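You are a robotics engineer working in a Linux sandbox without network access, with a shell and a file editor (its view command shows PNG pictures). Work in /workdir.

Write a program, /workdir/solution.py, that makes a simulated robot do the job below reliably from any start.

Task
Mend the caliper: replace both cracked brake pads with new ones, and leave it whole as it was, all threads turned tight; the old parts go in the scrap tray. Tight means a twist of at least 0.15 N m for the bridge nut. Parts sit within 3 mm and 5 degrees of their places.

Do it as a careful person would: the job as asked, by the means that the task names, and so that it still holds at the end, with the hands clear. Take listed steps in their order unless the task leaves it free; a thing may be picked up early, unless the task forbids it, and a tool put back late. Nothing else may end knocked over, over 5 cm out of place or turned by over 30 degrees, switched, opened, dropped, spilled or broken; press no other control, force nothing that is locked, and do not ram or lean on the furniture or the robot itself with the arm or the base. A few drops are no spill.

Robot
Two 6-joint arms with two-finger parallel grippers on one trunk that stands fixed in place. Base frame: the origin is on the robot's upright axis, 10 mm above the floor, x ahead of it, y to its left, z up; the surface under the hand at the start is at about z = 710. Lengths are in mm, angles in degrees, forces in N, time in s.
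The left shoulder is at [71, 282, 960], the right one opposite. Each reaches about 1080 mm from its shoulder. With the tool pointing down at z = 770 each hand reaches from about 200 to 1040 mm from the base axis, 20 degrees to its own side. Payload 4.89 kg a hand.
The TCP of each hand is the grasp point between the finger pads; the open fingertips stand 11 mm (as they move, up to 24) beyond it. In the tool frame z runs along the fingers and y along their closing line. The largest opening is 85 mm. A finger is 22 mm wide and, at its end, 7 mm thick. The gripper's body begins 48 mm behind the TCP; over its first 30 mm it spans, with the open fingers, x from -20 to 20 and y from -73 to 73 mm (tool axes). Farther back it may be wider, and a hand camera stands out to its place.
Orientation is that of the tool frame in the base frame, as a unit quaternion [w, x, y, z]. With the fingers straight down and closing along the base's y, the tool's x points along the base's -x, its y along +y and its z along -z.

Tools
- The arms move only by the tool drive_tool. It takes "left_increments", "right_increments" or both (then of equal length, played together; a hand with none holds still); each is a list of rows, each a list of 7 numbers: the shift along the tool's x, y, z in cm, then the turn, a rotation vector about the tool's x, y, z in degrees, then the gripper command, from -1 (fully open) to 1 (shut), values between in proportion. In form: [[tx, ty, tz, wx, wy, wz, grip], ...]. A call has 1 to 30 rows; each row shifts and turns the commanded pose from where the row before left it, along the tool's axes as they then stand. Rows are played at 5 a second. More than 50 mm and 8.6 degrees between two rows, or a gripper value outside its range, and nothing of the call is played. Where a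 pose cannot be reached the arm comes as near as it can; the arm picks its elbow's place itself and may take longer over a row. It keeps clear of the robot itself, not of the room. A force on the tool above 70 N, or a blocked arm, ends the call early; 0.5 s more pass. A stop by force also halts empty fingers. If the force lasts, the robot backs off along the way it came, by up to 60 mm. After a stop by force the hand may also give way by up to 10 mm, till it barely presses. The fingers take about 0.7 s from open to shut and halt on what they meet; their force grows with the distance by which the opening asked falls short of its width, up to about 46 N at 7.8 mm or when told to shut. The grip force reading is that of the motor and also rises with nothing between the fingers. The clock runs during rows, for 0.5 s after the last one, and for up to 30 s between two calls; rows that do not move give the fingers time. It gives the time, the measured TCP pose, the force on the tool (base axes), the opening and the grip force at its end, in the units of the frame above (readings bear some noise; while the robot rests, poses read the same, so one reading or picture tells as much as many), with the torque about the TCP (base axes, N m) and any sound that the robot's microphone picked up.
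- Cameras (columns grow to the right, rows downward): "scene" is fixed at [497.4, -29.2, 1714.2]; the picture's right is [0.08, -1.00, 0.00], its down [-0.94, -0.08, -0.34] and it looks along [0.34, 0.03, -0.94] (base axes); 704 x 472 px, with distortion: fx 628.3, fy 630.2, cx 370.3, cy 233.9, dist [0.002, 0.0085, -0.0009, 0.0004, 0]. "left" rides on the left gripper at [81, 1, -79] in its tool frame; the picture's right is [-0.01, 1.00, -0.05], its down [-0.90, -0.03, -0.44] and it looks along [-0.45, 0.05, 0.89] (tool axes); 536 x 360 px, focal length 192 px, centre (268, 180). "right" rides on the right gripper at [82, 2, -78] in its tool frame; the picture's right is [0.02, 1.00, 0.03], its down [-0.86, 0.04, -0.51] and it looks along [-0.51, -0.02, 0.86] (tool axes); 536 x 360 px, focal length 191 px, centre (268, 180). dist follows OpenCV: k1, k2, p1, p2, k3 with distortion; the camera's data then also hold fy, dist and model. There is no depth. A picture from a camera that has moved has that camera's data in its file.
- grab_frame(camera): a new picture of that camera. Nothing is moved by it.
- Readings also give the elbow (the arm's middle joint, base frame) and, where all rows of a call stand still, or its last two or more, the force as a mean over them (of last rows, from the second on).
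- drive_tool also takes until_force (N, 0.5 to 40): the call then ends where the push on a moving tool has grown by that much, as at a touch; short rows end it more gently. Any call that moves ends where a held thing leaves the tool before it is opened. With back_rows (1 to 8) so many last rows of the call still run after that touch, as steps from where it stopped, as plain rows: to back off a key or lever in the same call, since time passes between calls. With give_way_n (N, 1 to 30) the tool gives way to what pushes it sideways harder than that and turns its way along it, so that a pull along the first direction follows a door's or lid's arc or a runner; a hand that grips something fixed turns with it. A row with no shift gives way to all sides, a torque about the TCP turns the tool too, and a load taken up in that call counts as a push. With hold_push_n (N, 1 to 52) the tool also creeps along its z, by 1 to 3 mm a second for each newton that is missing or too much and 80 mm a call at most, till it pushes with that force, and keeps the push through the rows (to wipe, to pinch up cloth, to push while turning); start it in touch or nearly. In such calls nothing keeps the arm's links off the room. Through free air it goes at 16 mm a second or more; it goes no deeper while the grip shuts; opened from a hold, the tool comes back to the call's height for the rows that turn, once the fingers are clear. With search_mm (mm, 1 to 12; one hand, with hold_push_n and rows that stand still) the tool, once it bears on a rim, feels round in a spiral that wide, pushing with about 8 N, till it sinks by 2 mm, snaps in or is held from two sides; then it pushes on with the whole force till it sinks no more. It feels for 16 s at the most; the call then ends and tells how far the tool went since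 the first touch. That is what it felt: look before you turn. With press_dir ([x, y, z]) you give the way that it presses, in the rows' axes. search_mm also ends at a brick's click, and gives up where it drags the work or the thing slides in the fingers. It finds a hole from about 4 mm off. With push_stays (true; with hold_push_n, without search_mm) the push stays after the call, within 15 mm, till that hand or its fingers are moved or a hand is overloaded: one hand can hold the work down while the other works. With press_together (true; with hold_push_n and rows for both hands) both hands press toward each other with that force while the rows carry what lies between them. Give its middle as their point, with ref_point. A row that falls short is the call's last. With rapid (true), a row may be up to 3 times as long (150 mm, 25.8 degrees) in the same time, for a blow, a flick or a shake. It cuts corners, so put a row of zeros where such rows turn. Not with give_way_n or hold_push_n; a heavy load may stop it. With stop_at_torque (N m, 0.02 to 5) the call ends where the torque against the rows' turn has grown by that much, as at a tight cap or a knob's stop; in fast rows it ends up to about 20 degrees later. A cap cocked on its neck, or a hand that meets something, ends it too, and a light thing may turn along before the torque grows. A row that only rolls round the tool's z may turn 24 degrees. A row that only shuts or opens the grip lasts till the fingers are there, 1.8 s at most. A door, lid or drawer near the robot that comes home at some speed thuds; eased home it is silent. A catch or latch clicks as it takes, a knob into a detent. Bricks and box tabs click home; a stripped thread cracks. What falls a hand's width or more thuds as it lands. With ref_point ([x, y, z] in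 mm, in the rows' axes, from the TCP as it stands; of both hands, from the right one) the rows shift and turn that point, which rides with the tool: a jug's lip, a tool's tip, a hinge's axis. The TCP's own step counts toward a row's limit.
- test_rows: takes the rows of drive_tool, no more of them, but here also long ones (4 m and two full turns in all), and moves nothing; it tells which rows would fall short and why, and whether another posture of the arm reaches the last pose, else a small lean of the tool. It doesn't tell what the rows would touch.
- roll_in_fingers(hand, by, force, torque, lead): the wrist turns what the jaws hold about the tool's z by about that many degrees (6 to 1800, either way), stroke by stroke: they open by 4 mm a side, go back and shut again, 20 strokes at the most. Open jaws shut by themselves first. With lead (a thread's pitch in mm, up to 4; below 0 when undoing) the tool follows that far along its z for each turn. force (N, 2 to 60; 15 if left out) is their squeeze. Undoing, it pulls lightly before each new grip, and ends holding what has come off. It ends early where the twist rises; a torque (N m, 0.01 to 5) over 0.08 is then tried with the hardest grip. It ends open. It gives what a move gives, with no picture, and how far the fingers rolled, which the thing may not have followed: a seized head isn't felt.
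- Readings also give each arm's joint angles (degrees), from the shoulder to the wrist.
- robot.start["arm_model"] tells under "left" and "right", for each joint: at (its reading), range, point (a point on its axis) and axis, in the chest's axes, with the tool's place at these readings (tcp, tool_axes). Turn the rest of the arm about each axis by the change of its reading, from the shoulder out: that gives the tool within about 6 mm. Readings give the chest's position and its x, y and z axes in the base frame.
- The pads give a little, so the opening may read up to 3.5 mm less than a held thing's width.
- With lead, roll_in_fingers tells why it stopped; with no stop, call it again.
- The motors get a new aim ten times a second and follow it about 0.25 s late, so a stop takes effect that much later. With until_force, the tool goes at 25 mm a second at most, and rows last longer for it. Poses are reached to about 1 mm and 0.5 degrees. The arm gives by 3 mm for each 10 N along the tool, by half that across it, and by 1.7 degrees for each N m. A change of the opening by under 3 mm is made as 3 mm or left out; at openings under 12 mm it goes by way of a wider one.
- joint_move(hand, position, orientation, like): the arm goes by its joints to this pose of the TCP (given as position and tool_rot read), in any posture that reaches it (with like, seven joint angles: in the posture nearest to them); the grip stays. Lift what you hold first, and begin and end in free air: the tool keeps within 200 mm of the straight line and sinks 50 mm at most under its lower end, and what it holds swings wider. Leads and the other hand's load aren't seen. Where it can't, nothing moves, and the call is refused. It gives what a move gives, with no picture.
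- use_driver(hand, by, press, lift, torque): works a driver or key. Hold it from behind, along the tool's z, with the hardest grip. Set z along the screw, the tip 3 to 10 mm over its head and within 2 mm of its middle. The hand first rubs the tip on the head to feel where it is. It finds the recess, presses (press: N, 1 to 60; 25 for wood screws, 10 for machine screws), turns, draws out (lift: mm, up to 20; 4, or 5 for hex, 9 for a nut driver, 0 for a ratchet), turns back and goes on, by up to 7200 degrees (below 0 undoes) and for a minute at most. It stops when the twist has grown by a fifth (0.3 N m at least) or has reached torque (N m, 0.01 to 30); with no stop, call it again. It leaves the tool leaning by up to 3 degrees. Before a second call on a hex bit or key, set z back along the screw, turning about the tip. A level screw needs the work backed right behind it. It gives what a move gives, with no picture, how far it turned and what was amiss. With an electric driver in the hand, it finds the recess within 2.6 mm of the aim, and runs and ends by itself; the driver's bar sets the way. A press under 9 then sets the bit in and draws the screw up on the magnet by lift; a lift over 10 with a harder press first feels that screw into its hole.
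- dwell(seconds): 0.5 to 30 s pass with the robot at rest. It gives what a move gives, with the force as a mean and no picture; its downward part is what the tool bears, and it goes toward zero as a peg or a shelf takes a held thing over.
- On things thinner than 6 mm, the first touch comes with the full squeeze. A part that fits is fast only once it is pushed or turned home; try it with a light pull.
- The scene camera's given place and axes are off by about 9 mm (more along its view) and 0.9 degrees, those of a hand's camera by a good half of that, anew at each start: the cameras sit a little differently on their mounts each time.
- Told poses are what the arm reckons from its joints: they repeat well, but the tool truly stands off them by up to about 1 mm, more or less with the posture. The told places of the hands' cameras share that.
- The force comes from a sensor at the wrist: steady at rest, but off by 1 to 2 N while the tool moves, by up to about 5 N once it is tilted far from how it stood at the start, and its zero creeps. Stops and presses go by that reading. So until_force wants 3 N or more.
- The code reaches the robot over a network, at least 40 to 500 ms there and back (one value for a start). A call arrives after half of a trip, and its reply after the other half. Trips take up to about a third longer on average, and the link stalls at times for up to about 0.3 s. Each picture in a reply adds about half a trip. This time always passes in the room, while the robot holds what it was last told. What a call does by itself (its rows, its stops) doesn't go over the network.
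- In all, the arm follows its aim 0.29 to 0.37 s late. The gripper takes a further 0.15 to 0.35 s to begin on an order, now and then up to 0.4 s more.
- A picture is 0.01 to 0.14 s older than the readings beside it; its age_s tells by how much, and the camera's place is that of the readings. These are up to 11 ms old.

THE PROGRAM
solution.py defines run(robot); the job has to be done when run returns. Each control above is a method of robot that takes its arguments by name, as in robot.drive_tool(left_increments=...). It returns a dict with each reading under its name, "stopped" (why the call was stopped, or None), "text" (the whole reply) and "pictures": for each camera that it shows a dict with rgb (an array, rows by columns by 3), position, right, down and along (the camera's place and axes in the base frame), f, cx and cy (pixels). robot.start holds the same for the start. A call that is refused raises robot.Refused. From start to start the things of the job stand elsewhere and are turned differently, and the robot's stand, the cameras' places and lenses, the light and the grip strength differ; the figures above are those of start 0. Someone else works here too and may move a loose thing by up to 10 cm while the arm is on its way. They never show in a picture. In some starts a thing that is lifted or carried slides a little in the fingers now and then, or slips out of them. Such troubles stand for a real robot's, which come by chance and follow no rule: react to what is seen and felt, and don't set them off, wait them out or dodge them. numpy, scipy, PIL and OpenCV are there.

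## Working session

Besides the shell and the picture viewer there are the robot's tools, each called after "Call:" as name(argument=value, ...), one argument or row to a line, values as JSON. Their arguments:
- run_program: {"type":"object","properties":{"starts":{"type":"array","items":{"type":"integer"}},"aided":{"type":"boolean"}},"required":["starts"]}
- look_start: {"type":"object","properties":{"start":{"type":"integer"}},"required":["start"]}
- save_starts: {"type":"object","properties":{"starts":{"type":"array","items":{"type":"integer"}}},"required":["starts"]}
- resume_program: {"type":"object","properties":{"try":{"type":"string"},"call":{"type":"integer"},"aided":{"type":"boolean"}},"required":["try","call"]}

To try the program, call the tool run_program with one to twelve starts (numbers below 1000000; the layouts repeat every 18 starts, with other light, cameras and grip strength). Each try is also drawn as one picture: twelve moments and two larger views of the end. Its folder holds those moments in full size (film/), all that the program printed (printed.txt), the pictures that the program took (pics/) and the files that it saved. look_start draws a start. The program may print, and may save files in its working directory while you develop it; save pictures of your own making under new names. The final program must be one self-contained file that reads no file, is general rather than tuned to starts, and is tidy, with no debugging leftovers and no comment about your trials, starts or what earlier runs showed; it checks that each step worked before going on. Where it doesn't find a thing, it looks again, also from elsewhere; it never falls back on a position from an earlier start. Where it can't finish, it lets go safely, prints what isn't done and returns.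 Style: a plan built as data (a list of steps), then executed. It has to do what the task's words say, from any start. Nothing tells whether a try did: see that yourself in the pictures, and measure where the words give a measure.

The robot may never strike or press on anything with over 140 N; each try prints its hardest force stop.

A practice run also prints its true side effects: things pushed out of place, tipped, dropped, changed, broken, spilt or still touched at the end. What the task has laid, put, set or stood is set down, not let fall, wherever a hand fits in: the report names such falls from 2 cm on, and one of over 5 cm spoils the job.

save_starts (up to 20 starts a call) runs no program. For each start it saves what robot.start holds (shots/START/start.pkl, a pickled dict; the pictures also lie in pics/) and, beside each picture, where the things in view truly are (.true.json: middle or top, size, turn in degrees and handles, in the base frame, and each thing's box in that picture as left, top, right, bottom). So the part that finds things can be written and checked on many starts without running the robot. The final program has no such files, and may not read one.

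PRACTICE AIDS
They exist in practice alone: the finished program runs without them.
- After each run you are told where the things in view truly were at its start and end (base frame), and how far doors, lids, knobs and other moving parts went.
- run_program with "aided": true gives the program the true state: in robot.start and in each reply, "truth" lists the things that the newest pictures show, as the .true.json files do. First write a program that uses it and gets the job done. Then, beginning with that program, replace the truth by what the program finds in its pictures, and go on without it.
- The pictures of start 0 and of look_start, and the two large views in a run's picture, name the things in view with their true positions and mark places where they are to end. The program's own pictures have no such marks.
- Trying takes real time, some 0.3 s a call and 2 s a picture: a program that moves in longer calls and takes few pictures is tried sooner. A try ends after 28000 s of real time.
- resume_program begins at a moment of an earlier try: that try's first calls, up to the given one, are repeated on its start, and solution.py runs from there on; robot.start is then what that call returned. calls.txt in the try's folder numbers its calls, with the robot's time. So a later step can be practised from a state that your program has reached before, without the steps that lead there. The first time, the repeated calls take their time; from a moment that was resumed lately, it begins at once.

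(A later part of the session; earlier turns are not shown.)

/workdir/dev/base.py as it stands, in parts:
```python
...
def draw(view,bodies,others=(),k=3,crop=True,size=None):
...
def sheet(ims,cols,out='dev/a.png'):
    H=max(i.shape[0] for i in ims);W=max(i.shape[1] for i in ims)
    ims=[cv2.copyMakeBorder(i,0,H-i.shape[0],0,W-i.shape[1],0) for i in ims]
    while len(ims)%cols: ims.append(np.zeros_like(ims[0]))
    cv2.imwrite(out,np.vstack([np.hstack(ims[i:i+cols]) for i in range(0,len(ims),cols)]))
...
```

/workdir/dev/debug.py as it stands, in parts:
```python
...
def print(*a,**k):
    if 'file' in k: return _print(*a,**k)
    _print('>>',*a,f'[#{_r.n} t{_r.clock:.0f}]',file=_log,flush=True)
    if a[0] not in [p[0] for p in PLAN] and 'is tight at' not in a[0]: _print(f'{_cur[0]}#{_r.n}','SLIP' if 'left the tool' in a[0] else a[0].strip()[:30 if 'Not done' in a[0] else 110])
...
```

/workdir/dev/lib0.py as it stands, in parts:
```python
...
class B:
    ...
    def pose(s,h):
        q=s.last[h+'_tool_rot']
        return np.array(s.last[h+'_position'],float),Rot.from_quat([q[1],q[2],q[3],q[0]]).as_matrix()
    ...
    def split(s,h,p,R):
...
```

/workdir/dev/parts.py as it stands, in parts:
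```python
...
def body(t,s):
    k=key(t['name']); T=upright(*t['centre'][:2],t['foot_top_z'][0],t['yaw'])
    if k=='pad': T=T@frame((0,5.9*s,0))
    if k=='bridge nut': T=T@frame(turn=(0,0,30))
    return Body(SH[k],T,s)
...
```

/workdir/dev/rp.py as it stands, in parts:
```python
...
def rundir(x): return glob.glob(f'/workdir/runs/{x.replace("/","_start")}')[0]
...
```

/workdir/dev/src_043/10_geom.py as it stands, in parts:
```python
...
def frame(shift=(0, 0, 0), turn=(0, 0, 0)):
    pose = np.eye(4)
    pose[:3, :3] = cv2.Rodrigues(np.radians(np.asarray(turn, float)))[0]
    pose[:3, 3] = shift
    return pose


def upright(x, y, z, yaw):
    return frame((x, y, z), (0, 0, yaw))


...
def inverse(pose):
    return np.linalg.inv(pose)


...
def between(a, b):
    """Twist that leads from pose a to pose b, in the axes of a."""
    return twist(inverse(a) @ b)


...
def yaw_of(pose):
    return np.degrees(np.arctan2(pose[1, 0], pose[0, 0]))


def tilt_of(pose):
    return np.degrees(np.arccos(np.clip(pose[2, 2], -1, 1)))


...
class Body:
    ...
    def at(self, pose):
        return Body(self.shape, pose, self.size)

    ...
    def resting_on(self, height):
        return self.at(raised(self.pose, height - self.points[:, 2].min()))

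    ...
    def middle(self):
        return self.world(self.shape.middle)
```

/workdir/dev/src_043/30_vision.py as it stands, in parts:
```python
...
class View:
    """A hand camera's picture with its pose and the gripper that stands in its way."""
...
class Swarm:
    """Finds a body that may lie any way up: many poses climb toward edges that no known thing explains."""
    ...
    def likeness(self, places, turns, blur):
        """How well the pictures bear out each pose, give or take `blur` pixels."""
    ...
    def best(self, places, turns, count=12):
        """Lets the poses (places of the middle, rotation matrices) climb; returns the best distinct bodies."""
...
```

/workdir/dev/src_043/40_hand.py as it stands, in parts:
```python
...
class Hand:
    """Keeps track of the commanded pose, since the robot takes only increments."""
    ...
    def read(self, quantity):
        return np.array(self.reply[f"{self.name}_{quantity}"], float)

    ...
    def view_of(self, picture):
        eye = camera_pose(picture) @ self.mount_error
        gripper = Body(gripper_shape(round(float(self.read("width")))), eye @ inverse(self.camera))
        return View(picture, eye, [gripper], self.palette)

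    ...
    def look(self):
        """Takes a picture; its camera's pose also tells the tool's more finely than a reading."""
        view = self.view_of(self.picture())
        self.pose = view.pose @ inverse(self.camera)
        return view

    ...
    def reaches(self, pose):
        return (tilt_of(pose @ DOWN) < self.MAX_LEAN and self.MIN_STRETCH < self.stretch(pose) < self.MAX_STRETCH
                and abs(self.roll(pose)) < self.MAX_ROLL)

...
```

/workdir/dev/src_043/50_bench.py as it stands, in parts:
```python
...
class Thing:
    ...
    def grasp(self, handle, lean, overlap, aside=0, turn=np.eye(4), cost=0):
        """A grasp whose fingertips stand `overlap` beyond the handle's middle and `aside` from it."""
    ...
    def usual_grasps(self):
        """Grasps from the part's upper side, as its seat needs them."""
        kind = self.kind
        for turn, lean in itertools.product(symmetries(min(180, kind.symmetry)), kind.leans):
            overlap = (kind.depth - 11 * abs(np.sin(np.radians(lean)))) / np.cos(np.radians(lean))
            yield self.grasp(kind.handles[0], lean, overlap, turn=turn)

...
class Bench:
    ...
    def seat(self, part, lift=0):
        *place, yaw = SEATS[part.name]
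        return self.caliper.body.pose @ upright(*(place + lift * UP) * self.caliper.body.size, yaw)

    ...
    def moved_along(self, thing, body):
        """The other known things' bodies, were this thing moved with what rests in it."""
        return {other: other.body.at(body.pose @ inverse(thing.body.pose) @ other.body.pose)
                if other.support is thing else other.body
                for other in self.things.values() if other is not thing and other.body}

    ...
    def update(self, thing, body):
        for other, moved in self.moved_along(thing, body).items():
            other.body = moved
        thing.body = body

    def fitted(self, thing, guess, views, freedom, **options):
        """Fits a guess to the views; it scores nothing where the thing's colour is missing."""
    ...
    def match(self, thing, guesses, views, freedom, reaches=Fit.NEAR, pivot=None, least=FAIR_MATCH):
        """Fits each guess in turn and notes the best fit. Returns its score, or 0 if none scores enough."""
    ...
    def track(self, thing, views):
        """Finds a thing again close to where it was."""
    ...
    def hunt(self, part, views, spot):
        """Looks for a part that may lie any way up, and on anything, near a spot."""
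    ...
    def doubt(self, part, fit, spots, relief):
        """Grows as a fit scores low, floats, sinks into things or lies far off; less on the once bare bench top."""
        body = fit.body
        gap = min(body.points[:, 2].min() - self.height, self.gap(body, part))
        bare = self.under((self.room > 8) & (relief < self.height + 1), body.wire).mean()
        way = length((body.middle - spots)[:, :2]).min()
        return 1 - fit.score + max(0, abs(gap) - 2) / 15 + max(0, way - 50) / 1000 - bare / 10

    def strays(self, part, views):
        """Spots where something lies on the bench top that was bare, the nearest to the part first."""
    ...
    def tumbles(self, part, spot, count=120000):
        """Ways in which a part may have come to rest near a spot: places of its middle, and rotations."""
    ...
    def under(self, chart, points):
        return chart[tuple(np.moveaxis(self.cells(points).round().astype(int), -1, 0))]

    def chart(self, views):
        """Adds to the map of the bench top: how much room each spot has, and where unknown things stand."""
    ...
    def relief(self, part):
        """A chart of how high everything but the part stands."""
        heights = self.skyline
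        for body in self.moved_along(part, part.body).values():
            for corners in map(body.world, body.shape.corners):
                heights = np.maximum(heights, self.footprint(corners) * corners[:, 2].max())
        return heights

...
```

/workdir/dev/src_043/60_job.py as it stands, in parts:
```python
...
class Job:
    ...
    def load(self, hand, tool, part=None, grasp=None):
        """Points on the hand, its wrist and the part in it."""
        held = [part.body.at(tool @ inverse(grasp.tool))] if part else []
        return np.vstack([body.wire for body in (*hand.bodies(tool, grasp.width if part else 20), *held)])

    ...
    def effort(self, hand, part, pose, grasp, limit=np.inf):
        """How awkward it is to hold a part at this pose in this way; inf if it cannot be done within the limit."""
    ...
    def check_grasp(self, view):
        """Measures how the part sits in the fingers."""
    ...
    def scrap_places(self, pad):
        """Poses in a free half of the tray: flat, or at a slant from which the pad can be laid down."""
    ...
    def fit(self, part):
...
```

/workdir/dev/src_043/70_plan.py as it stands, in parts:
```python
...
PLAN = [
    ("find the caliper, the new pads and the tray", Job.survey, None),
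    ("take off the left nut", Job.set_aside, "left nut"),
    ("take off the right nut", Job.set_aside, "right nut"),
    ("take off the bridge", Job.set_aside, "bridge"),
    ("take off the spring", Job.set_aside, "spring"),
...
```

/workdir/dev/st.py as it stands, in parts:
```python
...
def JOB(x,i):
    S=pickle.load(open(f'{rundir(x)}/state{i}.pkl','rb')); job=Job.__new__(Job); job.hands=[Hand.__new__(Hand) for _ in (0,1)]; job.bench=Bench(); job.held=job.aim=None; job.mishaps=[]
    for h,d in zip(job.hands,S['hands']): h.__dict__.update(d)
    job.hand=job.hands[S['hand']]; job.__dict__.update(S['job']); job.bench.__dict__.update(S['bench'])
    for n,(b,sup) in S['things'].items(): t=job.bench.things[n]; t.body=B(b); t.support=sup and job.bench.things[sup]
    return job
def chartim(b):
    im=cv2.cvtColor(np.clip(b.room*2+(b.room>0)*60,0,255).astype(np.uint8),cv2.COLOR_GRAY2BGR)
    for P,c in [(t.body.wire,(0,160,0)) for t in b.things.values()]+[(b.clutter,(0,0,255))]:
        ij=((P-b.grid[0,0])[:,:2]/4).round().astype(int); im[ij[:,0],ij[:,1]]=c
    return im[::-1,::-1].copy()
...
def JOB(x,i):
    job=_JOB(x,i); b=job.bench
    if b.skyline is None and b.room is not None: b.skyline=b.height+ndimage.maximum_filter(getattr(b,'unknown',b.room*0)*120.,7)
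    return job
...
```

View /workdir/dev/a.png

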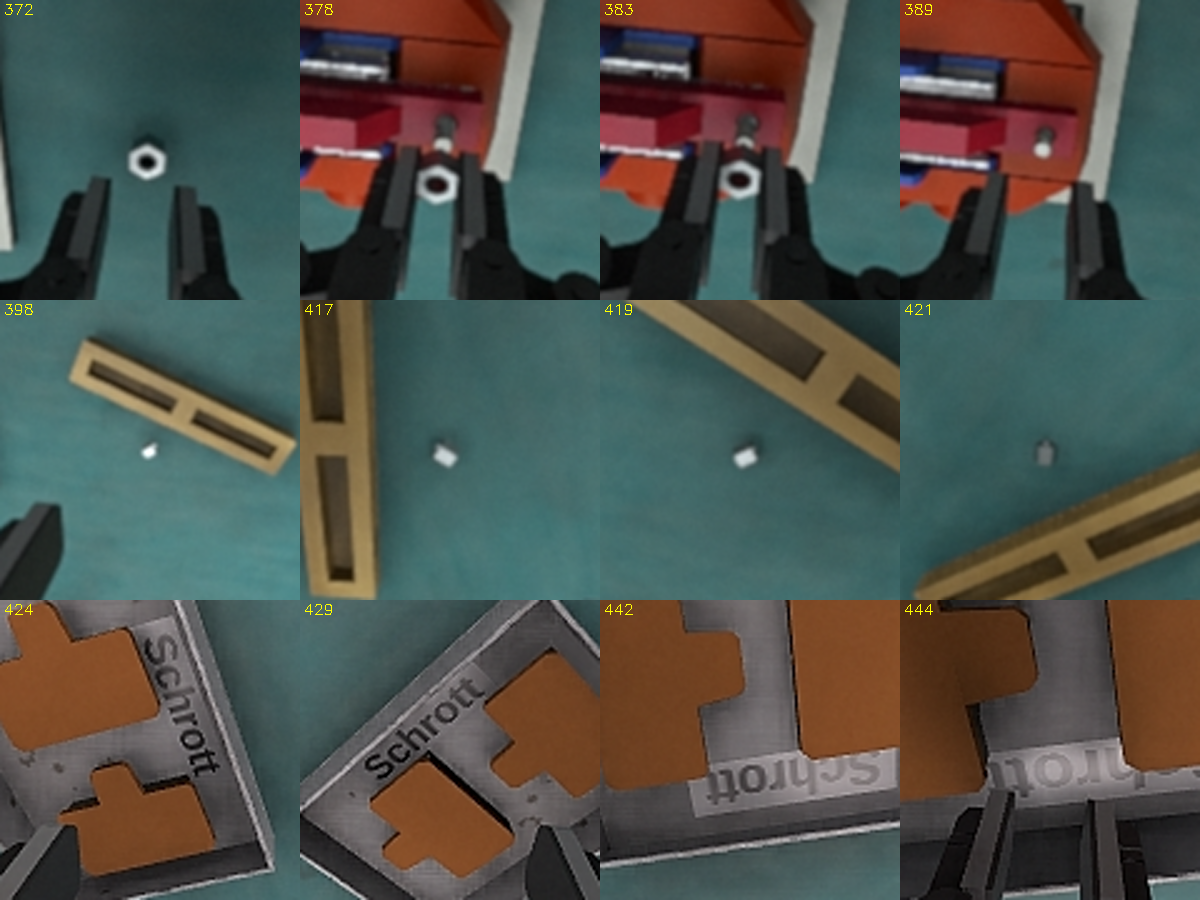

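```bash
cd /workdir; cat dev/bm.py | cut -c1-260; sed -n 1,25p dev/rp.py | cut -c1-220; sed -n 1,14p dev/st.py | cut -c1-220; sed -n 330,356p runs/043_start217/calls.txt | tr '\n' ';'
```

```text
# replays recorded track / check_grasp matches with the current source
import os; os.environ['OMP_NUM_THREADS']=os.environ['OPENBLAS_NUM_THREADS']='1'
exec(open('/workdir/dev/rp.py').read()); cv2.setNumThreads(0)
from multiprocessing import Pool
from types import SimpleNamespace as NS
TN={'nut':'bridge nut','bridge':'caliper bridge','spring':'pad spring','old pad':'cracked brake pad','new pad':'new brake pad','caliper':'brake caliper','tray':'scrap tray','rack':'pad rack'}
def kind(n): return [k for k in TN if n.endswith(k)][0]
def tru(r,body):
    T=[t for t in r['truth'] or [] if t['name']==TN[kind(r['name'])] and 'centre' in t]
    return min(T,key=lambda t:length(body.middle-t['centre'])) if T else None
def records(runs,pred):
    out=[]
    for run in runs:
        for d in sorted(glob.glob(f'/workdir/runs/{run}_start*')):
            for l in open(d+'/log.txt'):
                if l.startswith('  m') and pred(l): out.append((d,l.split()[0][1:]))
    return out
def tag(a): return a[0].split('/')[-1].replace('_start','/')+':m'+a[1]
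def grasp1(a):
    r,b,th,vs=REC(*a)
    if r['freedom'][0]>1: return None
    th.body=B(r['guesses'][0]); job=Job.__new__(Job); job.bench=b; job.held=th; tool=vs[0].tool; job.hand=NS(pose=tool,read=lambda q:90)
    tip=(inverse(tool)@r['k']['pivot'])[2,3]+th.kind.depth; w=2*(6+np.sqrt(max(0,57**2-(tip+32.8)**2)))
    job.first_grasp=Grasp(inverse(th.body.pose)@tool,w,w+10); t=tru(r,th.body)
    if not t: return None
    e0=length(th.body.middle-t['centre']); job.check_grasp(vs[0])
    return tag(a),kind(th.name),e0,(th.body.middle-t['centre'])@tool[:3,:3],tilt_of(th.body.pose)-t['tilt']
def report(R,worst=4):
    for k in TN:
        X=[x for x in R if x and x[1]==k]
        if not X: continue
        E=np.array([np.r_[x[3],x[4]] for x in X]); print(f'{k:8s} n{len(X)} rms',np.sqrt((E**2).mean(0)).round(2),'p95',np.percentile(abs(E),95,axis=0).round(1))
        for x in sorted(X,key=lambda x:-length(x[3])-abs(x[4]))[:worst]:
            if length(x[3])+abs(x[4])>5: print('     ',x[0],round(x[2],2),x[3].round(1),round(x[4],1))
if sys.argv[0].endswith('bm.py'):
    if len(sys.argv)>3: exec(sys.argv[3])
    runs=sys.argv[2].split(',')
    if sys.argv[1]=='grasp': report(Pool().map(grasp1,records(runs,lambda l:'check_grasp' in l),4))
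def track1(a):
    r,b,th,vs=REC(*a)
    if tuple(r['k'].get('reaches',Fit.NEAR))!=(4,3,2,1.5,1.5) or r['freedom'][:2]!=(3,3): return None
    th.body=B(r['guesses'][0]); t=tru(r,th.body)
    if not t or length(th.body.middle-t['centre'])>5 or abs(tilt_of(th.body.pose)-t['tilt'])>5: return None
    for o in b.things.values():
        if o.body and o.name in SEATS and b.in_seat(o): o.support=b.caliper
    sc=[]; m=Bench.match
    def mm(s,*a,**k): k['least']=.3; x=m(s,*a,**k); sc.append(x); return x
    b.match=lambda *a,**k:mm(b,*a,**k); b.track(th,vs)
    return tag(a),kind(th.name),sc[0],(th.body.middle-t['centre'])@th.body.pose[:3,:3],wrapped(yaw_of(th.body.pose)-t['yaw']-30*('nut' in th.name),th.kind.symmetry)*(t['tilt']<5)/(5 if 'nut' in th.name else 1)
if sys.argv[0].endswith('bm.py') and sys.argv[1]=='track':
    R=[x for x in Pool().map(track1,records(runs,lambda l:l.split()[1] not in('hunt','search','check_grasp','lay_down')),8) if x]; report(R,2)
    for k in TN:
        X=sorted([x for x in R if x[1]==k],key=lambda x:x[2]); print(k,np.percentile([x[2] for x in X],[5,50]),[(x[0],round(float(x[2]),2)) for x in X[:3]])
exec(open('/workdir/dev/st.py').read().split('\n',1)[1])
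def huntjob(a):
    r,_,_,vs=REC(*a); job=JOB(tag(a).split(':')[0],1); b=job.bench
    for n,x in r['things'].items(): b.things[n].body=B(x); b.things[n].support=None
    for o in b.things.values():
        if o.name in SEATS and b.in_seat(o): o.support=b.caliper
    th=b.things[r['name']]; return r,job,b,th,vs
def hunt1(a):
    r,job,b,th,vs=huntjob(a); t0=time.process_time(); C=[]
    def dd(p,f,*a): x=Bench.doubt(b,p,f,*a); C.append((round(float(x),2),round(float(f.score),2),f.body.middle)); return x
    b.doubt=dd; ok=b.hunt(th,vs,r['spot']); C.sort(key=cost_of); sc=[C[0][:2]]+[c[0] for c in C if length(c[2]-C[0][2])>6][:1]
    T=[t for t in r['truth'] or [] if t['name']==TN[kind(th.name)] and 'centre' in t and all(length(o.body.middle-t['centre'])>5 for o in b.things.values() if o is not th and o.kind is th.kind)]
    t=min(T,key=lambda t:length(th.body.middle-t['centre'])) if T else None
    pickle.dump((ok,th.body.pose,th.support and th.support.name),open(f'{a[0]}/h{a[1]}.pkl','wb'))
    e=length(th.body.middle-t['centre']) if t else 99; tt=t and (min(t['tilt'],180-t['tilt']) if 'nut' in th.name else t['tilt'])
    good=bool(ok) and e<3.5 and abs(tilt_of(th.body.pose)-tt)<5
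    return good,f"{tag(a)} {kind(th.name)} {'ok' if ok else 'NO'} {sc} e{e:.1f} tilt {tilt_of(th.body.pose):.0f}/{tt} off {length((r['spot']-t['centre'])[:2]) if t else -1:.0f} {time.process_time()-t0:.0f}s"
def huntrecs(runs):
    out=[]; seen={}
    for a in records(runs,lambda l:l.split()[1]=='hunt'):
        r=pickle.load(open(f'{a[0]}/m{a[1]}.pkl','rb'))
        if r.get('spot') is None: continue
        key=(a[0],r['name'],str(sorted([(np.array(t['centre'])//6).tolist() for t in r['truth'] or [] if t['name']==TN[kind(r['name'])] and 'centre' in t])))
        if (key,tuple(r['views'])) in seen: continue
        seen[key,tuple(r['views'])]=1; seen[key]=seen.get(key,0)+1
        if seen[key]<=1: out.append(a)
    return out
if sys.argv[0].endswith('bm.py') and sys.argv[1]=='hunt':
    R=Pool().map(hunt1,huntrecs(runs),1); print(sum(g for g,_ in R),'of',len(R)); open('/workdir/dev/hunts.txt','w').write('\n'.join(s for g,s in R))
    for g,s in R:
        if not g: print(s)
def goals_for(job,p):
    b=job.bench
    if 'old' in p.name: return job.scrap_places(p) if hasattr(job,'scrap_places') else None
    seat=b.seat(p,THREAD_LENGTH if p.kind.shape is NUT else 0); return [(0,seat@t) for t in symmetries(60 if p.kind.shape is NUT else 360)]
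def chain(job,p):
    """plays fetch() offline; parts settle on their nearest face"""
    b=job.bench; out=[]; t0=time.process_time(); goals=goals_for(job,p); anyhow='old' in p.name
    def take(part,goals,anyhow=False):
        r=job.best_grip(part,part.body.pose,goals,anyhow)
        if not r: raise Trouble('reach')
        job.hand,job.grasp=r; out.append(f"{r[0].name[0]}w{r[1].width:.0f}l{tilt_of(part.body.pose@r[1].tool@DOWN):.0f}")
    def set_down(part,goal,*a):
        out[-1]+=f">l{tilt_of(goal@job.grasp.tool@DOWN):.0f}r{tilt_of(goal):.0f}"; body=part.body.at(goal)
        if tilt_of(goal)<(16 if p.kind.shape is PAD else 39): body=body.at(upright(*goal[:3,3],yaw_of(goal)))
        elif p.kind.shape is PAD: body=body.at(upright(*goal[:3,3],yaw_of(goal))@frame(turn=(90*np.sign(goal[2,1]),0,0)))
        part.body=body.settled().resting_on(b.height); part.support=None
    job.take=take; job.set_down=set_down; job.lift=job.release=lambda part:None
    try: g=job.fetch(p,goals,anyhow); ok=True
    except Trouble as e: ok=False; out.append(str(e)[-8:])
    return ok,' '.join(out)+f' {time.process_time()-t0:.0f}s'
def plan1(a):
    r,job,b,th,vs=huntjob(a); ok,pose,sup=pickle.load(open(f'{a[0]}/h{a[1]}.pkl','rb'))
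    if not ok or tilt_of(pose)<4: return None
    th.body=th.body.at(pose); th.support=sup and b.things[sup]
    for o in b.things.values():
        if o is not th and o.name in SEATS and SEATS[o.name]==SEATS[th.name] and 'new' in th.name: o.body=o.body.at(frame((0,0,-500)))
    return f'{tag(a)} {kind(th.name)} t{tilt_of(pose):.0f} {sup}',*chain(job,th)
if sys.argv[0].endswith('bm.py') and sys.argv[1]=='plan':
    for x in Pool().map(plan1,huntrecs(runs),1):
        if x: print(*x)
def synth1(a):
    x,step,name,roll,seed=a; job=JOB(x,step); b=job.bench; p=b.things[name]; rnd=np.random.default_rng(seed); A=p.body.middle; Z=b.seat(p)[:3,3]
    for _ in range(999):
        s=A+(Z-A)*rnd.random()+rnd.normal(0,35,3); yaw=rnd.uniform(0,360) if 'nut' in name else yaw_of(p.body.pose)+rnd.normal(0,40)
        body=p.body.at(upright(0,0,0,yaw)@frame(turn=(roll,0,0))); body=body.at(frame(s-body.middle)@body.pose).resting_on(b.height)
        if b.clearance(body,p)>1: break
        body=body.resting_on(b.height+6.9*p.body.size[0])
        if (abs(b.caliper.body.local(body.points)[:,:2])<(115,85)).all() and b.clearance(body,p)>0: break
    p.body=body; p.support=None; g=b.clearance(body.at(raised(body.pose,8)),p)
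    return f'{x} {name} r{roll} s{seed} gap{g:.0f}',*chain(job,p)
if sys.argv[0].endswith('bm.py') and sys.argv[1]=='synth':
    X=[d[-11:].replace('_start','/') for d in sorted(glob.glob('/workdir/runs/030_start*')) if d[-2:]!='51']
    for c in runs:
        step,name,roll=c.split(':'); R=Pool().map(synth1,[(x,step,name,int(roll),i) for i,x in enumerate(X*2)],1); print(c,sum(r[1] for r in R),'of',len(R),np.bincount([r[2].count('>') for r in R if r[1]]),[r[2] for r in R if r[1]][:3])
        print('   ',[r[0].replace(name,'').replace('030/','')+' '+r[2][:34] for r in R if not r[1]][:9])
exec(open('/workdir/dev/base.py').read())
def V(d,i):
    r=pickle.load(open(f'{d}/v{i}.pkl','rb')); v=View(r['picture'],r['pose'],[Body(gripper_shape(round(r['w'])),r['tool'])],r['palette']); v.id=i; v.tool=r['tool']; return v
def B(b): return b and Body(globals()[b[0]],b[1],b[2])
def rundir(x): return glob.glob(f'/workdir/runs/{x.replace("/","_start")}')[0]
def REC(d,k):
    r=pickle.load(open(f'{d}/m{k}.pkl','rb')); b=Bench()
    for n,x in r['things'].items():
        if n in b.things: b.things[n].body=B(x)
    b.height=b.caliper.body.pose[2,3]; return r,b,b.things[r['name']],[V(d,i) for i in r['views']]
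if __name__=='__main__' and sys.argv[0].endswith('rp.py'):
    # rp.py cols size 016/28:m5 016/28:v34 016/28:f5(full frame)
    ims=[]
    for a in sys.argv[3:]:
        x,ks=a.split(':'); d=rundir(x)
        for k in ks.split(','):
            if k[0]=='v': im=[draw(V(d,k[1:]),[],size=int(sys.argv[2]))]
            else: r,b,th,vs=REC(d,k[1:]); body=B(r['result'] if r['ok'] else r['guesses'][0]); im=[draw(v,[body],b.around(th,body),k=4,crop=k[0]=='m',size=int(sys.argv[2])) for v in vs]
            for i in im: cv2.putText(i,x+':'+k,(3,14),0,.5,(0,255,255))
            ims+=im
    sheet(ims,int(sys.argv[1]),'/workdir/dev/a.png')
exec(open('/workdir/dev/rp.py').read())
def JOB(x,i):
    S=pickle.load(open(f'{rundir(x)}/state{i}.pkl','rb')); job=Job.__new__(Job); job.hands=[Hand.__new__(Hand) for _ in (0,1)]; job.bench=Bench(); job.held=job.aim=None; job.mishaps=[]
    for h,d in zip(job.hands,S['hands']): h.__dict__.update(d)
    job.hand=job.hands[S['hand']]; job.__dict__.update(S['job']); job.bench.__dict__.update(S['bench'])
    for n,(b,sup) in S['things'].items(): t=job.bench.things[n]; t.body=B(b); t.support=sup and job.bench.things[sup]
    return job
def chartim(b):
    im=cv2.cvtColor(np.clip(b.room*2+(b.room>0)*60,0,255).astype(np.uint8),cv2.COLOR_GRAY2BGR)
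    for P,c in [(t.body.wire,(0,160,0)) for t in b.things.values()]+[(b.clutter,(0,0,255))]:
        ij=((P-b.grid[0,0])[:,:2]/4).round().astype(int); im[ij[:,0],ij[:,1]]=c
    return im[::-1,::-1].copy()
_JOB=JOB
def JOB(x,i):
330 731.7 s drive_tool;331 735.5 s drive_tool;332 735.7 s grab_frame;333 737.8 s drive_tool;334 739.7 s drive_tool;335 740.9 s drive_tool;336 742.3 s drive_tool;337 742.5 s grab_frame;338 744.8 s drive_tool;339 747.0 s drive_tool;340 748.2 s drive_tool;341 750.0 s drive_tool;342 751.8 s drive_tool;343 752.0 s grab_frame;344 759.5 s drive_tool;345 759.7 s grab_frame;346 765.0 s drive_tool;347 765.1 s grab_frame;348 770.4 s drive_tool;349 770.6 s grab_frame;350 795.1 s drive_tool;351 795.2 s grab_frame;352 798.9 s drive_tool;353 799.1 s grab_frame;354 803.6 s drive_tool;355 807.6 s drive_tool;356 807.8 s grab_frame;
```

```bash
cd /workdir && cat > dev/f217.py <<'E'
# replays the hunts of the failed final run 043/217 with the state of 044/217
exec(open('/workdir/dev/bm.py').read()); import json
def FV(job,d,n,w=85):
    f=glob.glob(f'{rundir(d)}/pics/{n:03d}_*.png')[0]; p=json.load(open(f[:-3]+'json')); p['rgb']=cv2.imread(f)[...,::-1]; h=job.hands['right' in f]; h.reply={h.name+'_width':w}; return h.view_of(p)
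def J217():
    job=JOB('044/217',11); b=job.bench; n=b.things['left nut']; n.body=n.body.at(b.seat(n,6.6)); n.support=b.caliper
    for name,xy in (('right nut',(862,-100)),('near old pad',(786,-212)),('far old pad',(777,-305))):
        t=b.things[name]; t.body=t.body.at(frame(np.r_[xy-t.body.middle[:2],0])@t.body.pose)
    vs=[FV(job,'043/217',k) for k in (424,427,429)]
    for name in ('tray','near old pad','far old pad'): b.track(b.things[name],vs)
    return job,b,n
if sys.argv[0].endswith('f217.py'):
    job,b,n=J217(); S=b.strays(n,[FV(job,'043/217',k) for k in (398,400,404,406)]); print('strays',np.round(S))
    for ks,spot in (((392,394,396),(815,137,815)),((417,419,421),(824,357,728)),((424,427,429),(830,-275,728))):
        job,b,n=J217(); vs=[FV(job,'043/217',k) for k in ks]; C=[]
        def dd(p,f,*a): x=Bench.doubt(b,p,f,*a); C.append((round(float(x),2),round(float(f.score),2),f.body.middle.round(),round(tilt_of(f.body.pose)))); return x
        b.doubt=dd; ok=b.hunt(n,vs,np.array(spot,float)); C.sort(key=cost_of); print(ks,ok,'room',b.under(b.room,np.array(spot)),'relief',b.under(b.relief(n),np.array(spot))); print(*C[:5],sep='\n')
E
python dev/f217.py
```

```text
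strays [[ 914.   81.  728.]
 [ 825.  358.  728.]
 [ 872. -274.  728.]
 [ 772. -552.  728.]]
(392, 394, 396) False room 193.03885619221847 relief 820.6484526920457
(0.38, 0.67, array([832., 104., 802.]), 79)
(0.4, 0.6, array([832., 104., 801.]), 90)
(0.51, 0.55, array([797.,  66., 804.]), 102)
(0.53, 0.58, array([797.,  66., 805.]), 90)
(0.53, 0.51, array([797.,  63., 803.]), 101)
(417, 419, 421) False room 196.0 relief 727.9089201636128
(0.41, 0.49, array([823., 355., 735.]), 159)
(0.44, 0.46, array([824., 356., 733.]), 180)
(0.49, 0.52, array([767., 375., 753.]), 78)
(0.51, 0.54, array([738., 305., 752.]), 79)
(0.51, 0.5, array([766., 375., 754.]), 102)
(424, 427, 429) True room 216.0 relief 732.3842085037223
(0.22, 1.0, array([ 828., -278.,  728.]), 180)
(0.24, 1.0, array([ 827., -278.,  728.]), 180)
(0.24, 1.0, array([ 827., -278.,  727.]), 0)
(0.24, 1.0, array([ 827., -278.,  728.]), 0)
(0.25, 1.0, array([ 827., -278.,  728.]), 178)
```

```bash
cd /workdir && cat > dev/t.py <<'E'
exec(open('/workdir/dev/f217.py').read())
job,b,n=J217(); vs=[FV(job,'043/217',k) for k in (417,419,421)]; R=[]
for yaw in range(0,180,15):
    body=n.body.at(upright(0,0,0,yaw)@frame(turn=(90,0,0))); body=body.at(frame((824,357,0)-body.middle)@body.pose).resting_on(b.height)
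    f=b.fitted(n,body,vs,(2,2,.1,0,0,9),pivot=frame(body.middle)); R.append((f.score,yaw,f.body))
print([(y,round(float(s),2)) for s,y,_ in R]); best=max(R,key=cost_of)[2]
sw=Swarm(n.body,vs,[*b.moved_along(n,n.body).values()],View.is_dull,b.random)
print('true likeness',[sw.likeness(best.middle[None],best.pose[None,:3,:3],k).round(2) for k in (5,2.5,1)])
G=sw.best(*b.tumbles(n,np.array([825,358,728.]))); print([(g.middle.round().tolist(),round(float(sw.likeness(g.middle[None],g.pose[None,:3,:3],1)[0]),2)) for g in G])
sheet([draw(v,[best],[],k=8,size=260) for v in vs],3,'/workdir/dev/a.png')
E
python dev/t.py; cat > dev/short.py <<'E'
# how far short of the goal parts came to rest, by step
import glob,re,collections,numpy as np
R=collections.defaultdict(list)
for f in sorted(sum([glob.glob(f'/workdir/runs/{r}_*/log.txt') for r in ('030','036','039','044')],[])):
    L=open(f).read().split('\n'); step=''; z=None
    for i,l in enumerate(L):
        if l.startswith('>> ') and re.match(r'>> (put|fit|take|scrap|tight|find)',l): step=l[3:].split(' [')[0]
        m=re.match(r'  #(\d+) .* d\[(.*?)\].* p \[(.*?)\]',l)
        if not m: continue
        d=np.array(m[2].split(),float); p=eval('['+m[3]+']')
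        if "'until_force': 4" in l and z: R[re.sub('left |right |far |near ','',step)].append((round(np.linalg.norm(d)-6-(z-p[2]),1),f[14:-8].replace('_start','/')+'#'+m[1]))
        z=p[2]
for k,v in R.items():
    s=np.array([x[0] for x in v]); print(k,len(s),np.percentile(s[s<4.5],[0,10,50,90,100]).round(1),[float(x[0]) for x in sorted(v) if 2.5<x[0]<9])
print([(float(a),b) for a,b in sorted(R['put on the nut'])[-8:]])
E
python dev/short.py
```

```text
[(0, 0.53), (15, 0.71), (30, 0.76), (45, 0.73), (60, 0.66), (75, 0.56), (90, 0.48), (105, 0.47), (120, 0.48), (135, 0.48), (150, 0.43), (165, 0.43)]
true likeness [array([2.21], dtype=float32), array([1.73], dtype=float32), array([1.1], dtype=float32)]
[([736.0, 306.0, 746.0], 1.53), ([738.0, 305.0, 751.0], 1.52), ([766.0, 375.0, 754.0], 1.46), ([766.0, 375.0, 753.0], 1.45), ([736.0, 306.0, 746.0], 1.44), ([738.0, 307.0, 751.0], 1.43), ([766.0, 375.0, 752.0], 1.43), ([767.0, 375.0, 755.0], 1.42), ([738.0, 306.0, 750.0], 1.41), ([736.0, 307.0, 749.0], 1.41), ([766.0, 376.0, 751.0], 1.4), ([823.0, 355.0, 736.0], 1.33)]
find the caliper, the new pads and the tray 52 [-3.3 -2.8 -1.9 -0.8 -0.4] []
take off the nut 52 [-2.  -1.   0.1  0.9  1.2] []
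take off the bridge 28 [-1.3 -1.  -0.6  0.3  1. ] []
take off the spring 28 [-1.1 -1.  -0.4  0.4  1. ] []
scrap the cracked pad 61 [-5.9 -2.9 -0.1  1.4  3.5] [2.9, 3.2, 3.5, 4.9]
fit the new pad 145 [-2.7 -0.7  0.1  1.9  4.1] [2.6, 2.6, 2.8, 3.5, 3.8, 4.1, 5.2, 8.2, 8.5]
fit the spring 28 [-1.4 -1.1 -0.8  0.2  0.5] []
fit the bridge 25 [-1.4 -1.3 -0.3  0.3  2.3] []
put on the nut 55 [-2.2 -1.   0.1  0.9  1.6] [5.9, 6.4, 6.9, 7.6, 8.0]
[(1.2, '036/117#341'), (1.3, '030/50#333'), (1.6, '036/117#407'), (5.9, '030/47#392'), (6.4, '044/216#404'), (6.9, '030/36#392'), (7.6, '030/41#474'), (8.0, '030/36#397')]
```

View /workdir/dev/a.png

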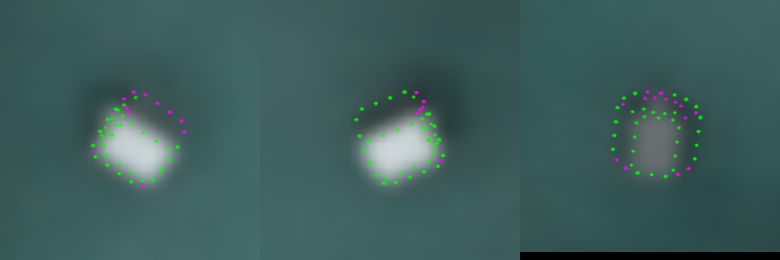

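```bash
cd /workdir; cat > dev/t.py <<'E'
exec(open('/workdir/dev/f217.py').read())
job,b,n=J217(); h=job.hand=job.hands[0]; job.held=n; n.support=None; job.first_grasp=job.grasp=next(n.usual_grasps()); ims=[]
m=Bench.match
def mm(th,g,*a,**k):
    S=[round(float(b.fitted(th,x,*a,pivot=k.get('pivot')).score),2) for x in g]; r=m(b,th,g,*a,**k); print('  ',th.name,round(float(r),2),S); return r
b.match=mm
for k in (378,383):
    v=FV(job,'043/217',k,12); h.pose=v.pose@inverse(h.camera); g0=job.first_grasp; job.check_grasp(v)
    print(k,'tool',h.pose[:3,3].round(1),'in-hand change',between(inverse(g0.tool),inverse(job.grasp.tool)).round(1)); c=b.caliper.body.pose; b.track(b.caliper,[v]); print('   caliper',between(c,b.caliper.body.pose).round(1),'goal tool',(b.seat(n,6.6)[:3,3]+h.pose[:3,3]-n.body.pose[:3,3]).round(1))
    ims+=[draw(v,[n.body.at(h.pose@inverse(g0.tool))],[],k=8,size=260),draw(v,[n.body],[],k=8,size=260)]
v=FV(job,'043/217',389,20); print('released at',(v.pose@inverse(h.camera))[:3,3].round(1)-(0,0,35))
sheet(ims,4,'/workdir/dev/a.png')
E
python dev/t.py
```

```text
   left nut 0.86 [0.86]
   left nut 0.0 [0.9, 0.2, 0.48, 0.87, 0.43, 0.59, 0.9, 0.19, 0.46, 0.87, 0.46, 0.59, 0.66, 0.19, 0.52, 0.45, 0.9, 0.41, 0.55, 0.9, 0.56, 0.49, 0.59, 0.31, 0.59, 0.89, 0.43, 0.51, 0.63, 0.23]
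378 tool [815.8 136.4 859.2] in-hand change [ 0.1  0.1 -0.1  0.  -0.7 -0.1]
   caliper 0.84 [0.84]
   caliper [-0.2  0.9 -0.1  0.   0.  -0.1] goal tool [816.1 136.9 840.4]
   left nut 0.91 [0.91]
383 tool [816.4 136.9 856.3] in-hand change [ 0.1  0.1 -0.1 -0.  -0.8  0. ]
   caliper 0.84 [0.84]
   caliper [ 0.1  0.1 -0.1  0.   0.   0. ] goal tool [816.6 137.  840.2]
released at [816.  136.8 848.1]
```

View /workdir/dev/a.png

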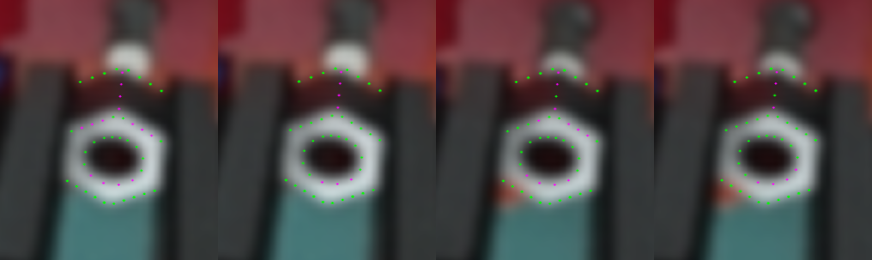

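```bash
cd /workdir
cat > dev/f214.py <<'E'
exec(open('/workdir/dev/f217.py').read())
def J214():
    job=JOB('044/214',5); b=job.bench; ks=[int(f[-13:].strip('/')[:3]) if f.endswith('right.png') else int(f[-12:-9]) for f in sorted(glob.glob(rundir('043/214')+'/pics/*t.png'))]; ks=[k for k in ks if k>2][:14]
    vs=[FV(job,'043/214',k) for k in ks]; S=JOB('044/214',1); S.bench.room=0; S.bench.chart(vs)
    for k in ('room','skyline','clutter'): setattr(b,k,getattr(S.bench,k))
    return job,b,b.things['near old pad']
if sys.argv[0].endswith('f214.py'):
    ims=[]
    for job in (JOB('044/214',5),J214()[0]):
        b=job.bench; p=b.things['near old pad']; G=job.scrap_places(p); ims.append(chartim(b)[20:170,60:320])
        for h in job.hands:
            print(h.name,'pick',np.round([job.effort(h,p,p.body.pose,g) for g in p.usual_grasps()]))
            for _,pose in G[::3]: print('  goal',np.round([job.effort(h,p,pose,g) for g in p.usual_grasps()]),''.join('.R'[int(h.reaches(pose@g.tool))] for g in p.usual_grasps()))
    cv2.imwrite('/workdir/dev/a.png',cv2.resize(np.hstack(ims),None,fx=2,fy=2,interpolation=0))
E
python dev/f214.py; tail -5 dev/st.py | cut -c1-250
```

```text
left pick [13. 18. 18. 23. 23. 12. 17. 17. 22. 22.]
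  goal [inf inf inf inf inf inf inf inf inf inf] ..........
  goal [inf inf inf inf 34. inf inf inf 32. inf] RRRRRRRRRR
  goal [inf inf inf inf inf inf inf inf inf inf] ..........
  goal [25. 27. 25. inf 26. 22. 23. 24. 24. inf] RRRRRRRRRR
right pick [12. 17. 23. 22. inf 13. 24. 18. inf 23.]
  goal [21. 22. 22. 23. 23. inf 26. inf 27. inf] RRRRR.R.R.
  goal [inf inf inf inf inf inf inf inf 31. inf] ...R.RRRRR
  goal [22. 22. 22. 23. 24. 25. 25. 25. 27. 27.] RRRRRRRRRR
  goal [inf inf inf inf inf 21. 22. 22. 23. 23.] .....RRRRR
left pick [13. 18. 18. 23. 23. 12. 17. 17. 22. 22.]
  goal [inf inf inf inf inf inf inf inf inf inf] ..........
  goal [inf inf 82. inf 31. inf 80. inf 29. inf] RRRRRRRRRR
  goal [inf inf inf inf inf inf inf inf inf inf] ..........
  goal [25. 27. 25. inf 26. 22. 23. 24. 24. inf] RRRRRRRRRR
right pick [12. 17. 23. 22. inf 13. 24. 18. inf 23.]
  goal [21. 22. 22. 23. 23. inf 26. inf 27. inf] RRRRR.R.R.
  goal [inf inf inf inf inf inf 79. inf 28. inf] ...R.RRRRR
  goal [22. 22. 22. 23. 24. 25. 25. 25. 27. 27.] RRRRRRRRRR
  goal [inf inf inf inf inf 21. 22. 22. 23. 23.] .....RRRRR
    b=job.bench; t=time.time(); goals=goals or b.parking_places(p,lambda pose:True); r=job.best_grip(p,p.body.pose,goals,True)
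    if not r: return 'none %.0fs'%(time.time()-t)
    h,g=r; c,goal=job.best_goal(h,p,g,goals); T=p.body.pose@g.tool
    gap=min([b.clearance(x,p) for x in h.bodies(T,g.width)+h.bodies(T,g.opening)]+[h.bodies(T,g.width)[0].points[:,2].min()-b.height])
    return f"{h.name} w{g.width:.0f} cost{g.cost:.0f} gap {gap:.1f} pick lean {tilt_of(T@DOWN):.0f} put lean {tilt_of(goal@g.tool@DOWN):.0f} roll {tilt_of(goal):.0f} turn {h.roll(goal@g.tool)-h.roll(T):.0f} way {length((goal-p.body.pose)[:2,3]):.0f} 
```

View /workdir/dev/a.png

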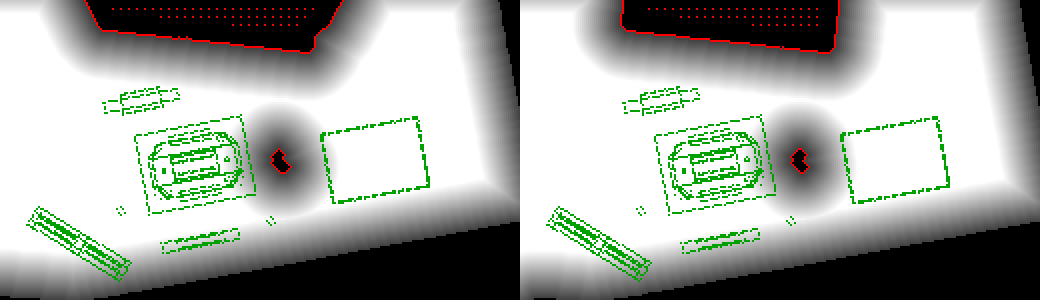

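```bash
cd /workdir && ls runs/043_start214/pics/*.png | sed 's/.*\///; s/.png//' | head -34 | tr '\n' ' '; echo; grep -E "search|cal " runs/044_start214/log.txt | head -5 | sed 's/  */ /g' | cut -c1-190; cat > dev/sv.py <<'E'
# replays the survey of a final run from its pictures
exec(open('/workdir/dev/f217.py').read())
def survey(x,rises=(0,0),show=True):
    d=rundir(x); fs=sorted(glob.glob(d+'/pics/*t.png'))
    def P(f): p=json.load(open(f[:-3]+'json')); p['rgb']=cv2.imread(f)[...,::-1]; return p
    it={n:iter([f for f in fs if f.endswith(n+'.png')][1:]) for n in ('left','right')}
    job=Job.__new__(Job); job.bench=b=Bench(); job.held=job.aim=None; job.mishaps=[]; job.hands=[]
    for n,s in (('left',1),('right',-1)):
        h=Hand.__new__(Hand); h.__dict__.update(JOB(REF,0).hands[s<0].__dict__); h.reply={n+'_width':85}; next(it[n]); job.hands.append(h)
        def pic(h=h): h.last_picture=P(next(it[h.name])); return h.last_picture
        h.picture=pic
    job.hand=job.hands[0]; job.travel=lambda t:None; job.look_at=lambda *a:job.hand.look(); R=iter(rises); job.feel_height=lambda:next(R)
    f0=b.fitted
    def ff(th,g,*a,**k):
        f=f0(th,g,*a,**k)
        if show: print('  ',th.name,f.body.middle.round(),round(yaw_of(f.body.pose)),f.body.size.round(2),round(float(f.score),2))
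        return f
    b.fitted=ff; fs0=job.find_supplies
    def fsup(v): job.high=v; return fs0(v)
    job.find_supplies=fsup; job.survey(); return job
if sys.argv[0].endswith('sv.py'):
    REF=sys.argv[2]; job=survey(sys.argv[1],eval(sys.argv[3])); print(job.bench.tray.body.middle,job.bench.height)
E
python dev/sv.py 043/214 044/214 0,0 2>&1 | tail -24
```

```text
000_left 000_right 000_scene 001_left 002_right 006_right 008_right 011_right 013_right 016_right 019_right 021_right 031_left 034_left 036_left 039_left 042_left 045_left 047_left 056_left 058_left 117_left 123_left 126_left 128_left 189_left 196_left 198_left 200_left 206_left 210_left 216_left 218_left 221_left 
 cal right [0.94, 0.94, 0.91, 0.93, 0.95] [-1.93 3.27 5.95 0.16 0.4 -0.2 ] 0.9384817002495782 err [-1.4 -0.5 -0.7] yaw -0.1 tilt 0.0/0
 cal left [0.94, 0.92, 0.94, 0.94, 0.96] [-1.11 -3.93 1.05 -0.13 0. 0.12] 0.9392958376168928 err [-0.8 -0.7 0.7] yaw -0.2 tilt 0.0/0
 m1 search tray v[5, 7, 24, 26] ok [0.91] [ 0.1 -0.5 0.1 0. 0. -0.1] err [-0.8 0.5 0.9] yaw -0.7 tilt 0.0/0 0.1s
 m2 search rack v[5, 7, 24, 26] ok [0.95] [ 2.3 1.6 -0. 0. 0. 0.1] err [-0.4 -0.5 1.1] yaw -0.4 tilt 0.0/0 0.1s
Traceback (most recent call last):
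  File "/workdir/dev/sv.py", line 22, in <module>
    REF=sys.argv[2]; job=survey(sys.argv[1],eval(sys.argv[3])); print(job.bench.tray.body.middle,job.bench.height)
                         ~~~~~~^^^^^^^^^^^^^^^^^^^^^^^^^^^^^^^
  File "/workdir/dev/sv.py", line 9, in survey
    h=Hand.__new__(Hand); h.__dict__.update(JOB(REF,0).hands[s<0].__dict__); h.reply={n+'_width':85}; next(it[n]); job.hands.append(h)
                                            ~~~^^^^^^^
  File "<string>", line 15, in JOB
TypeError: unsupported operand type(s) for +: 'NoneType' and 'float'
```

```bash
cd /workdir && sed -i 's/update(JOB(REF,0)/update(_JOB(REF,0)/' dev/sv.py; for r in 0,0 1,1 -1,-1 -1,1; do echo "rise $r"; python dev/sv.py 043/214 044/214 $r 2>&1 | grep -v pad | tail -8; done; python - <<'E'
import glob,json,numpy as np
for f in sorted(glob.glob('/workdir/runs/043_start214/pics/*t.json'))[30:48]:
    j=json.load(open(f)); print(f.split('/')[-1][:5],np.round(j['position']),end=' ')
E
sed -n 183,212p runs/043_start214/calls.txt | sed 's/ s drive_tool/d/; s/ s grab_frame/G/' | tr '\n' ';'
```

```text
rise 0,0
   tray [ 741. -228.  732.] -80 [1.02 0.95 1.03] 0.89
   tray [575. 364. 726.] 59 [1.13 0.31 0.71] 0.92
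   rack [575. 363. 725.] 59 [0.94 0.94 0.94] 1.0
[574.65 363.7  726.22] 713.8607358455992
rise 1,1
   tray [ 741. -228.  733.] -80 [1.02 0.95 1.03] 0.89
   tray [575. 364. 727.] 59 [1.13 0.31 0.71] 0.92
   rack [575. 363. 726.] 59 [0.94 0.94 0.94] 1.0
[574.64 363.69 727.21] 714.8598112164384
rise -1,-1
   tray [ 741. -228.  731.] -80 [1.02 0.95 1.03] 0.89
   tray [575. 364. 725.] 59 [1.13 0.31 0.71] 0.92
   rack [575. 363. 724.] 59 [0.94 0.94 0.94] 1.0
[574.64 363.69 725.21] 712.8594800719382
rise -1,1
   tray [ 741. -229.  733.] -80 [1.02 0.95 1.01] 0.9
   tray [575. 364. 727.] 59 [1.14 0.31 0.7 ] 0.92
   rack [575. 363. 726.] 59 [0.94 0.94 0.94] 0.96
[574.76 363.5  727.04] 714.8594800719382
216_l [568. 203. 867.] 218_l [729. 148. 947.] 221_l [725. 189. 920.] 228_l [854. 297. 833.] 235_l [854. 298. 855.] 241_l [773. 189. 947.] 243_l [629. 149. 948.] 245_l [736.  44. 948.] 252_l [773. 192. 945.] 254_l [628. 148. 948.] 256_l [737.  44. 947.] 263_l [774. 190. 947.] 265_l [628. 149. 947.] 267_l [737.  44. 947.] 274_l [773. 192. 947.] 276_l [628. 148. 947.] 278_l [737.  44. 948.] 285_l [773. 191. 948.] 183 423.6d;184 423.8G;185 425.6d;186 428.7d;187 431.2d;188 433.6d;189 434.7d;190 439.6d;191 439.8G;192 441.5d;193 443.3d;194 444.6d;195 446.7d;196 448.6d;197 448.8G;198 476.7d;199 478.7d;200 480.7d;201 484.8d;202 485.0G;203 490.1d;204 490.4G;205 495.7d;206 495.9G;207 527.4d;208 529.3d;209 530.7d;210 537.6d;211 539.7d;212 539.9G;
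```

```bash
cd /workdir && python dev/bm.py hunt 030,036,039,044 | cut -c1-120; cp dev/hunts.txt dev/hunts_old.txt; python - <<'E'
import re,collections
R=collections.defaultdict(list)
for l in open('/workdir/dev/hunts.txt'):
    m=re.match(r'\S+ (.*?) (ok|NO) \[\(([-\d.]+),.* e([\d.]+) ',l); R[m[1],float(m[4])<4].append(float(m[3]))
for k in sorted(R): print(k,sorted(R[k]))
E
```

```text
54 of 58
036/115:m71 new pad NO [(0.51, 0.82), 1.0] e865.6 tilt 0/90 off 245 11s
036/121:m17 nut NO [(0.33, 0.81), 0.43] e99.0 tilt 0/None off -1 7s
036/121:m44 old pad ok [(0.17, 0.86), 0.4] e99.0 tilt 73/None off -1 12s
036/121:m86 new pad NO [(0.77, 0.51), 0.97] e99.0 tilt 0/None off -1 12s
('bridge', True) [-0.09, -0.06, -0.06, -0.04, -0.02, 0.1, 0.15]
('new pad', False) [0.51, 0.77]
('new pad', True) [0.01, 0.02, 0.04, 0.05, 0.05, 0.06, 0.06, 0.06, 0.07, 0.07, 0.07, 0.08, 0.1, 0.11, 0.21]
('nut', False) [0.33]
('nut', True) [-0.06, -0.06, -0.05, -0.04, -0.02, -0.02, -0.0, 0.03, 0.05, 0.08, 0.17]
('old pad', False) [0.17]
('old pad', True) [0.0, 0.02, 0.05, 0.05, 0.08, 0.08, 0.08, 0.09, 0.1, 0.15, 0.16, 0.16, 0.21, 0.24]
('spring', True) [-0.08, -0.03, -0.03, -0.01, -0.0, 0.01, 0.1]
```

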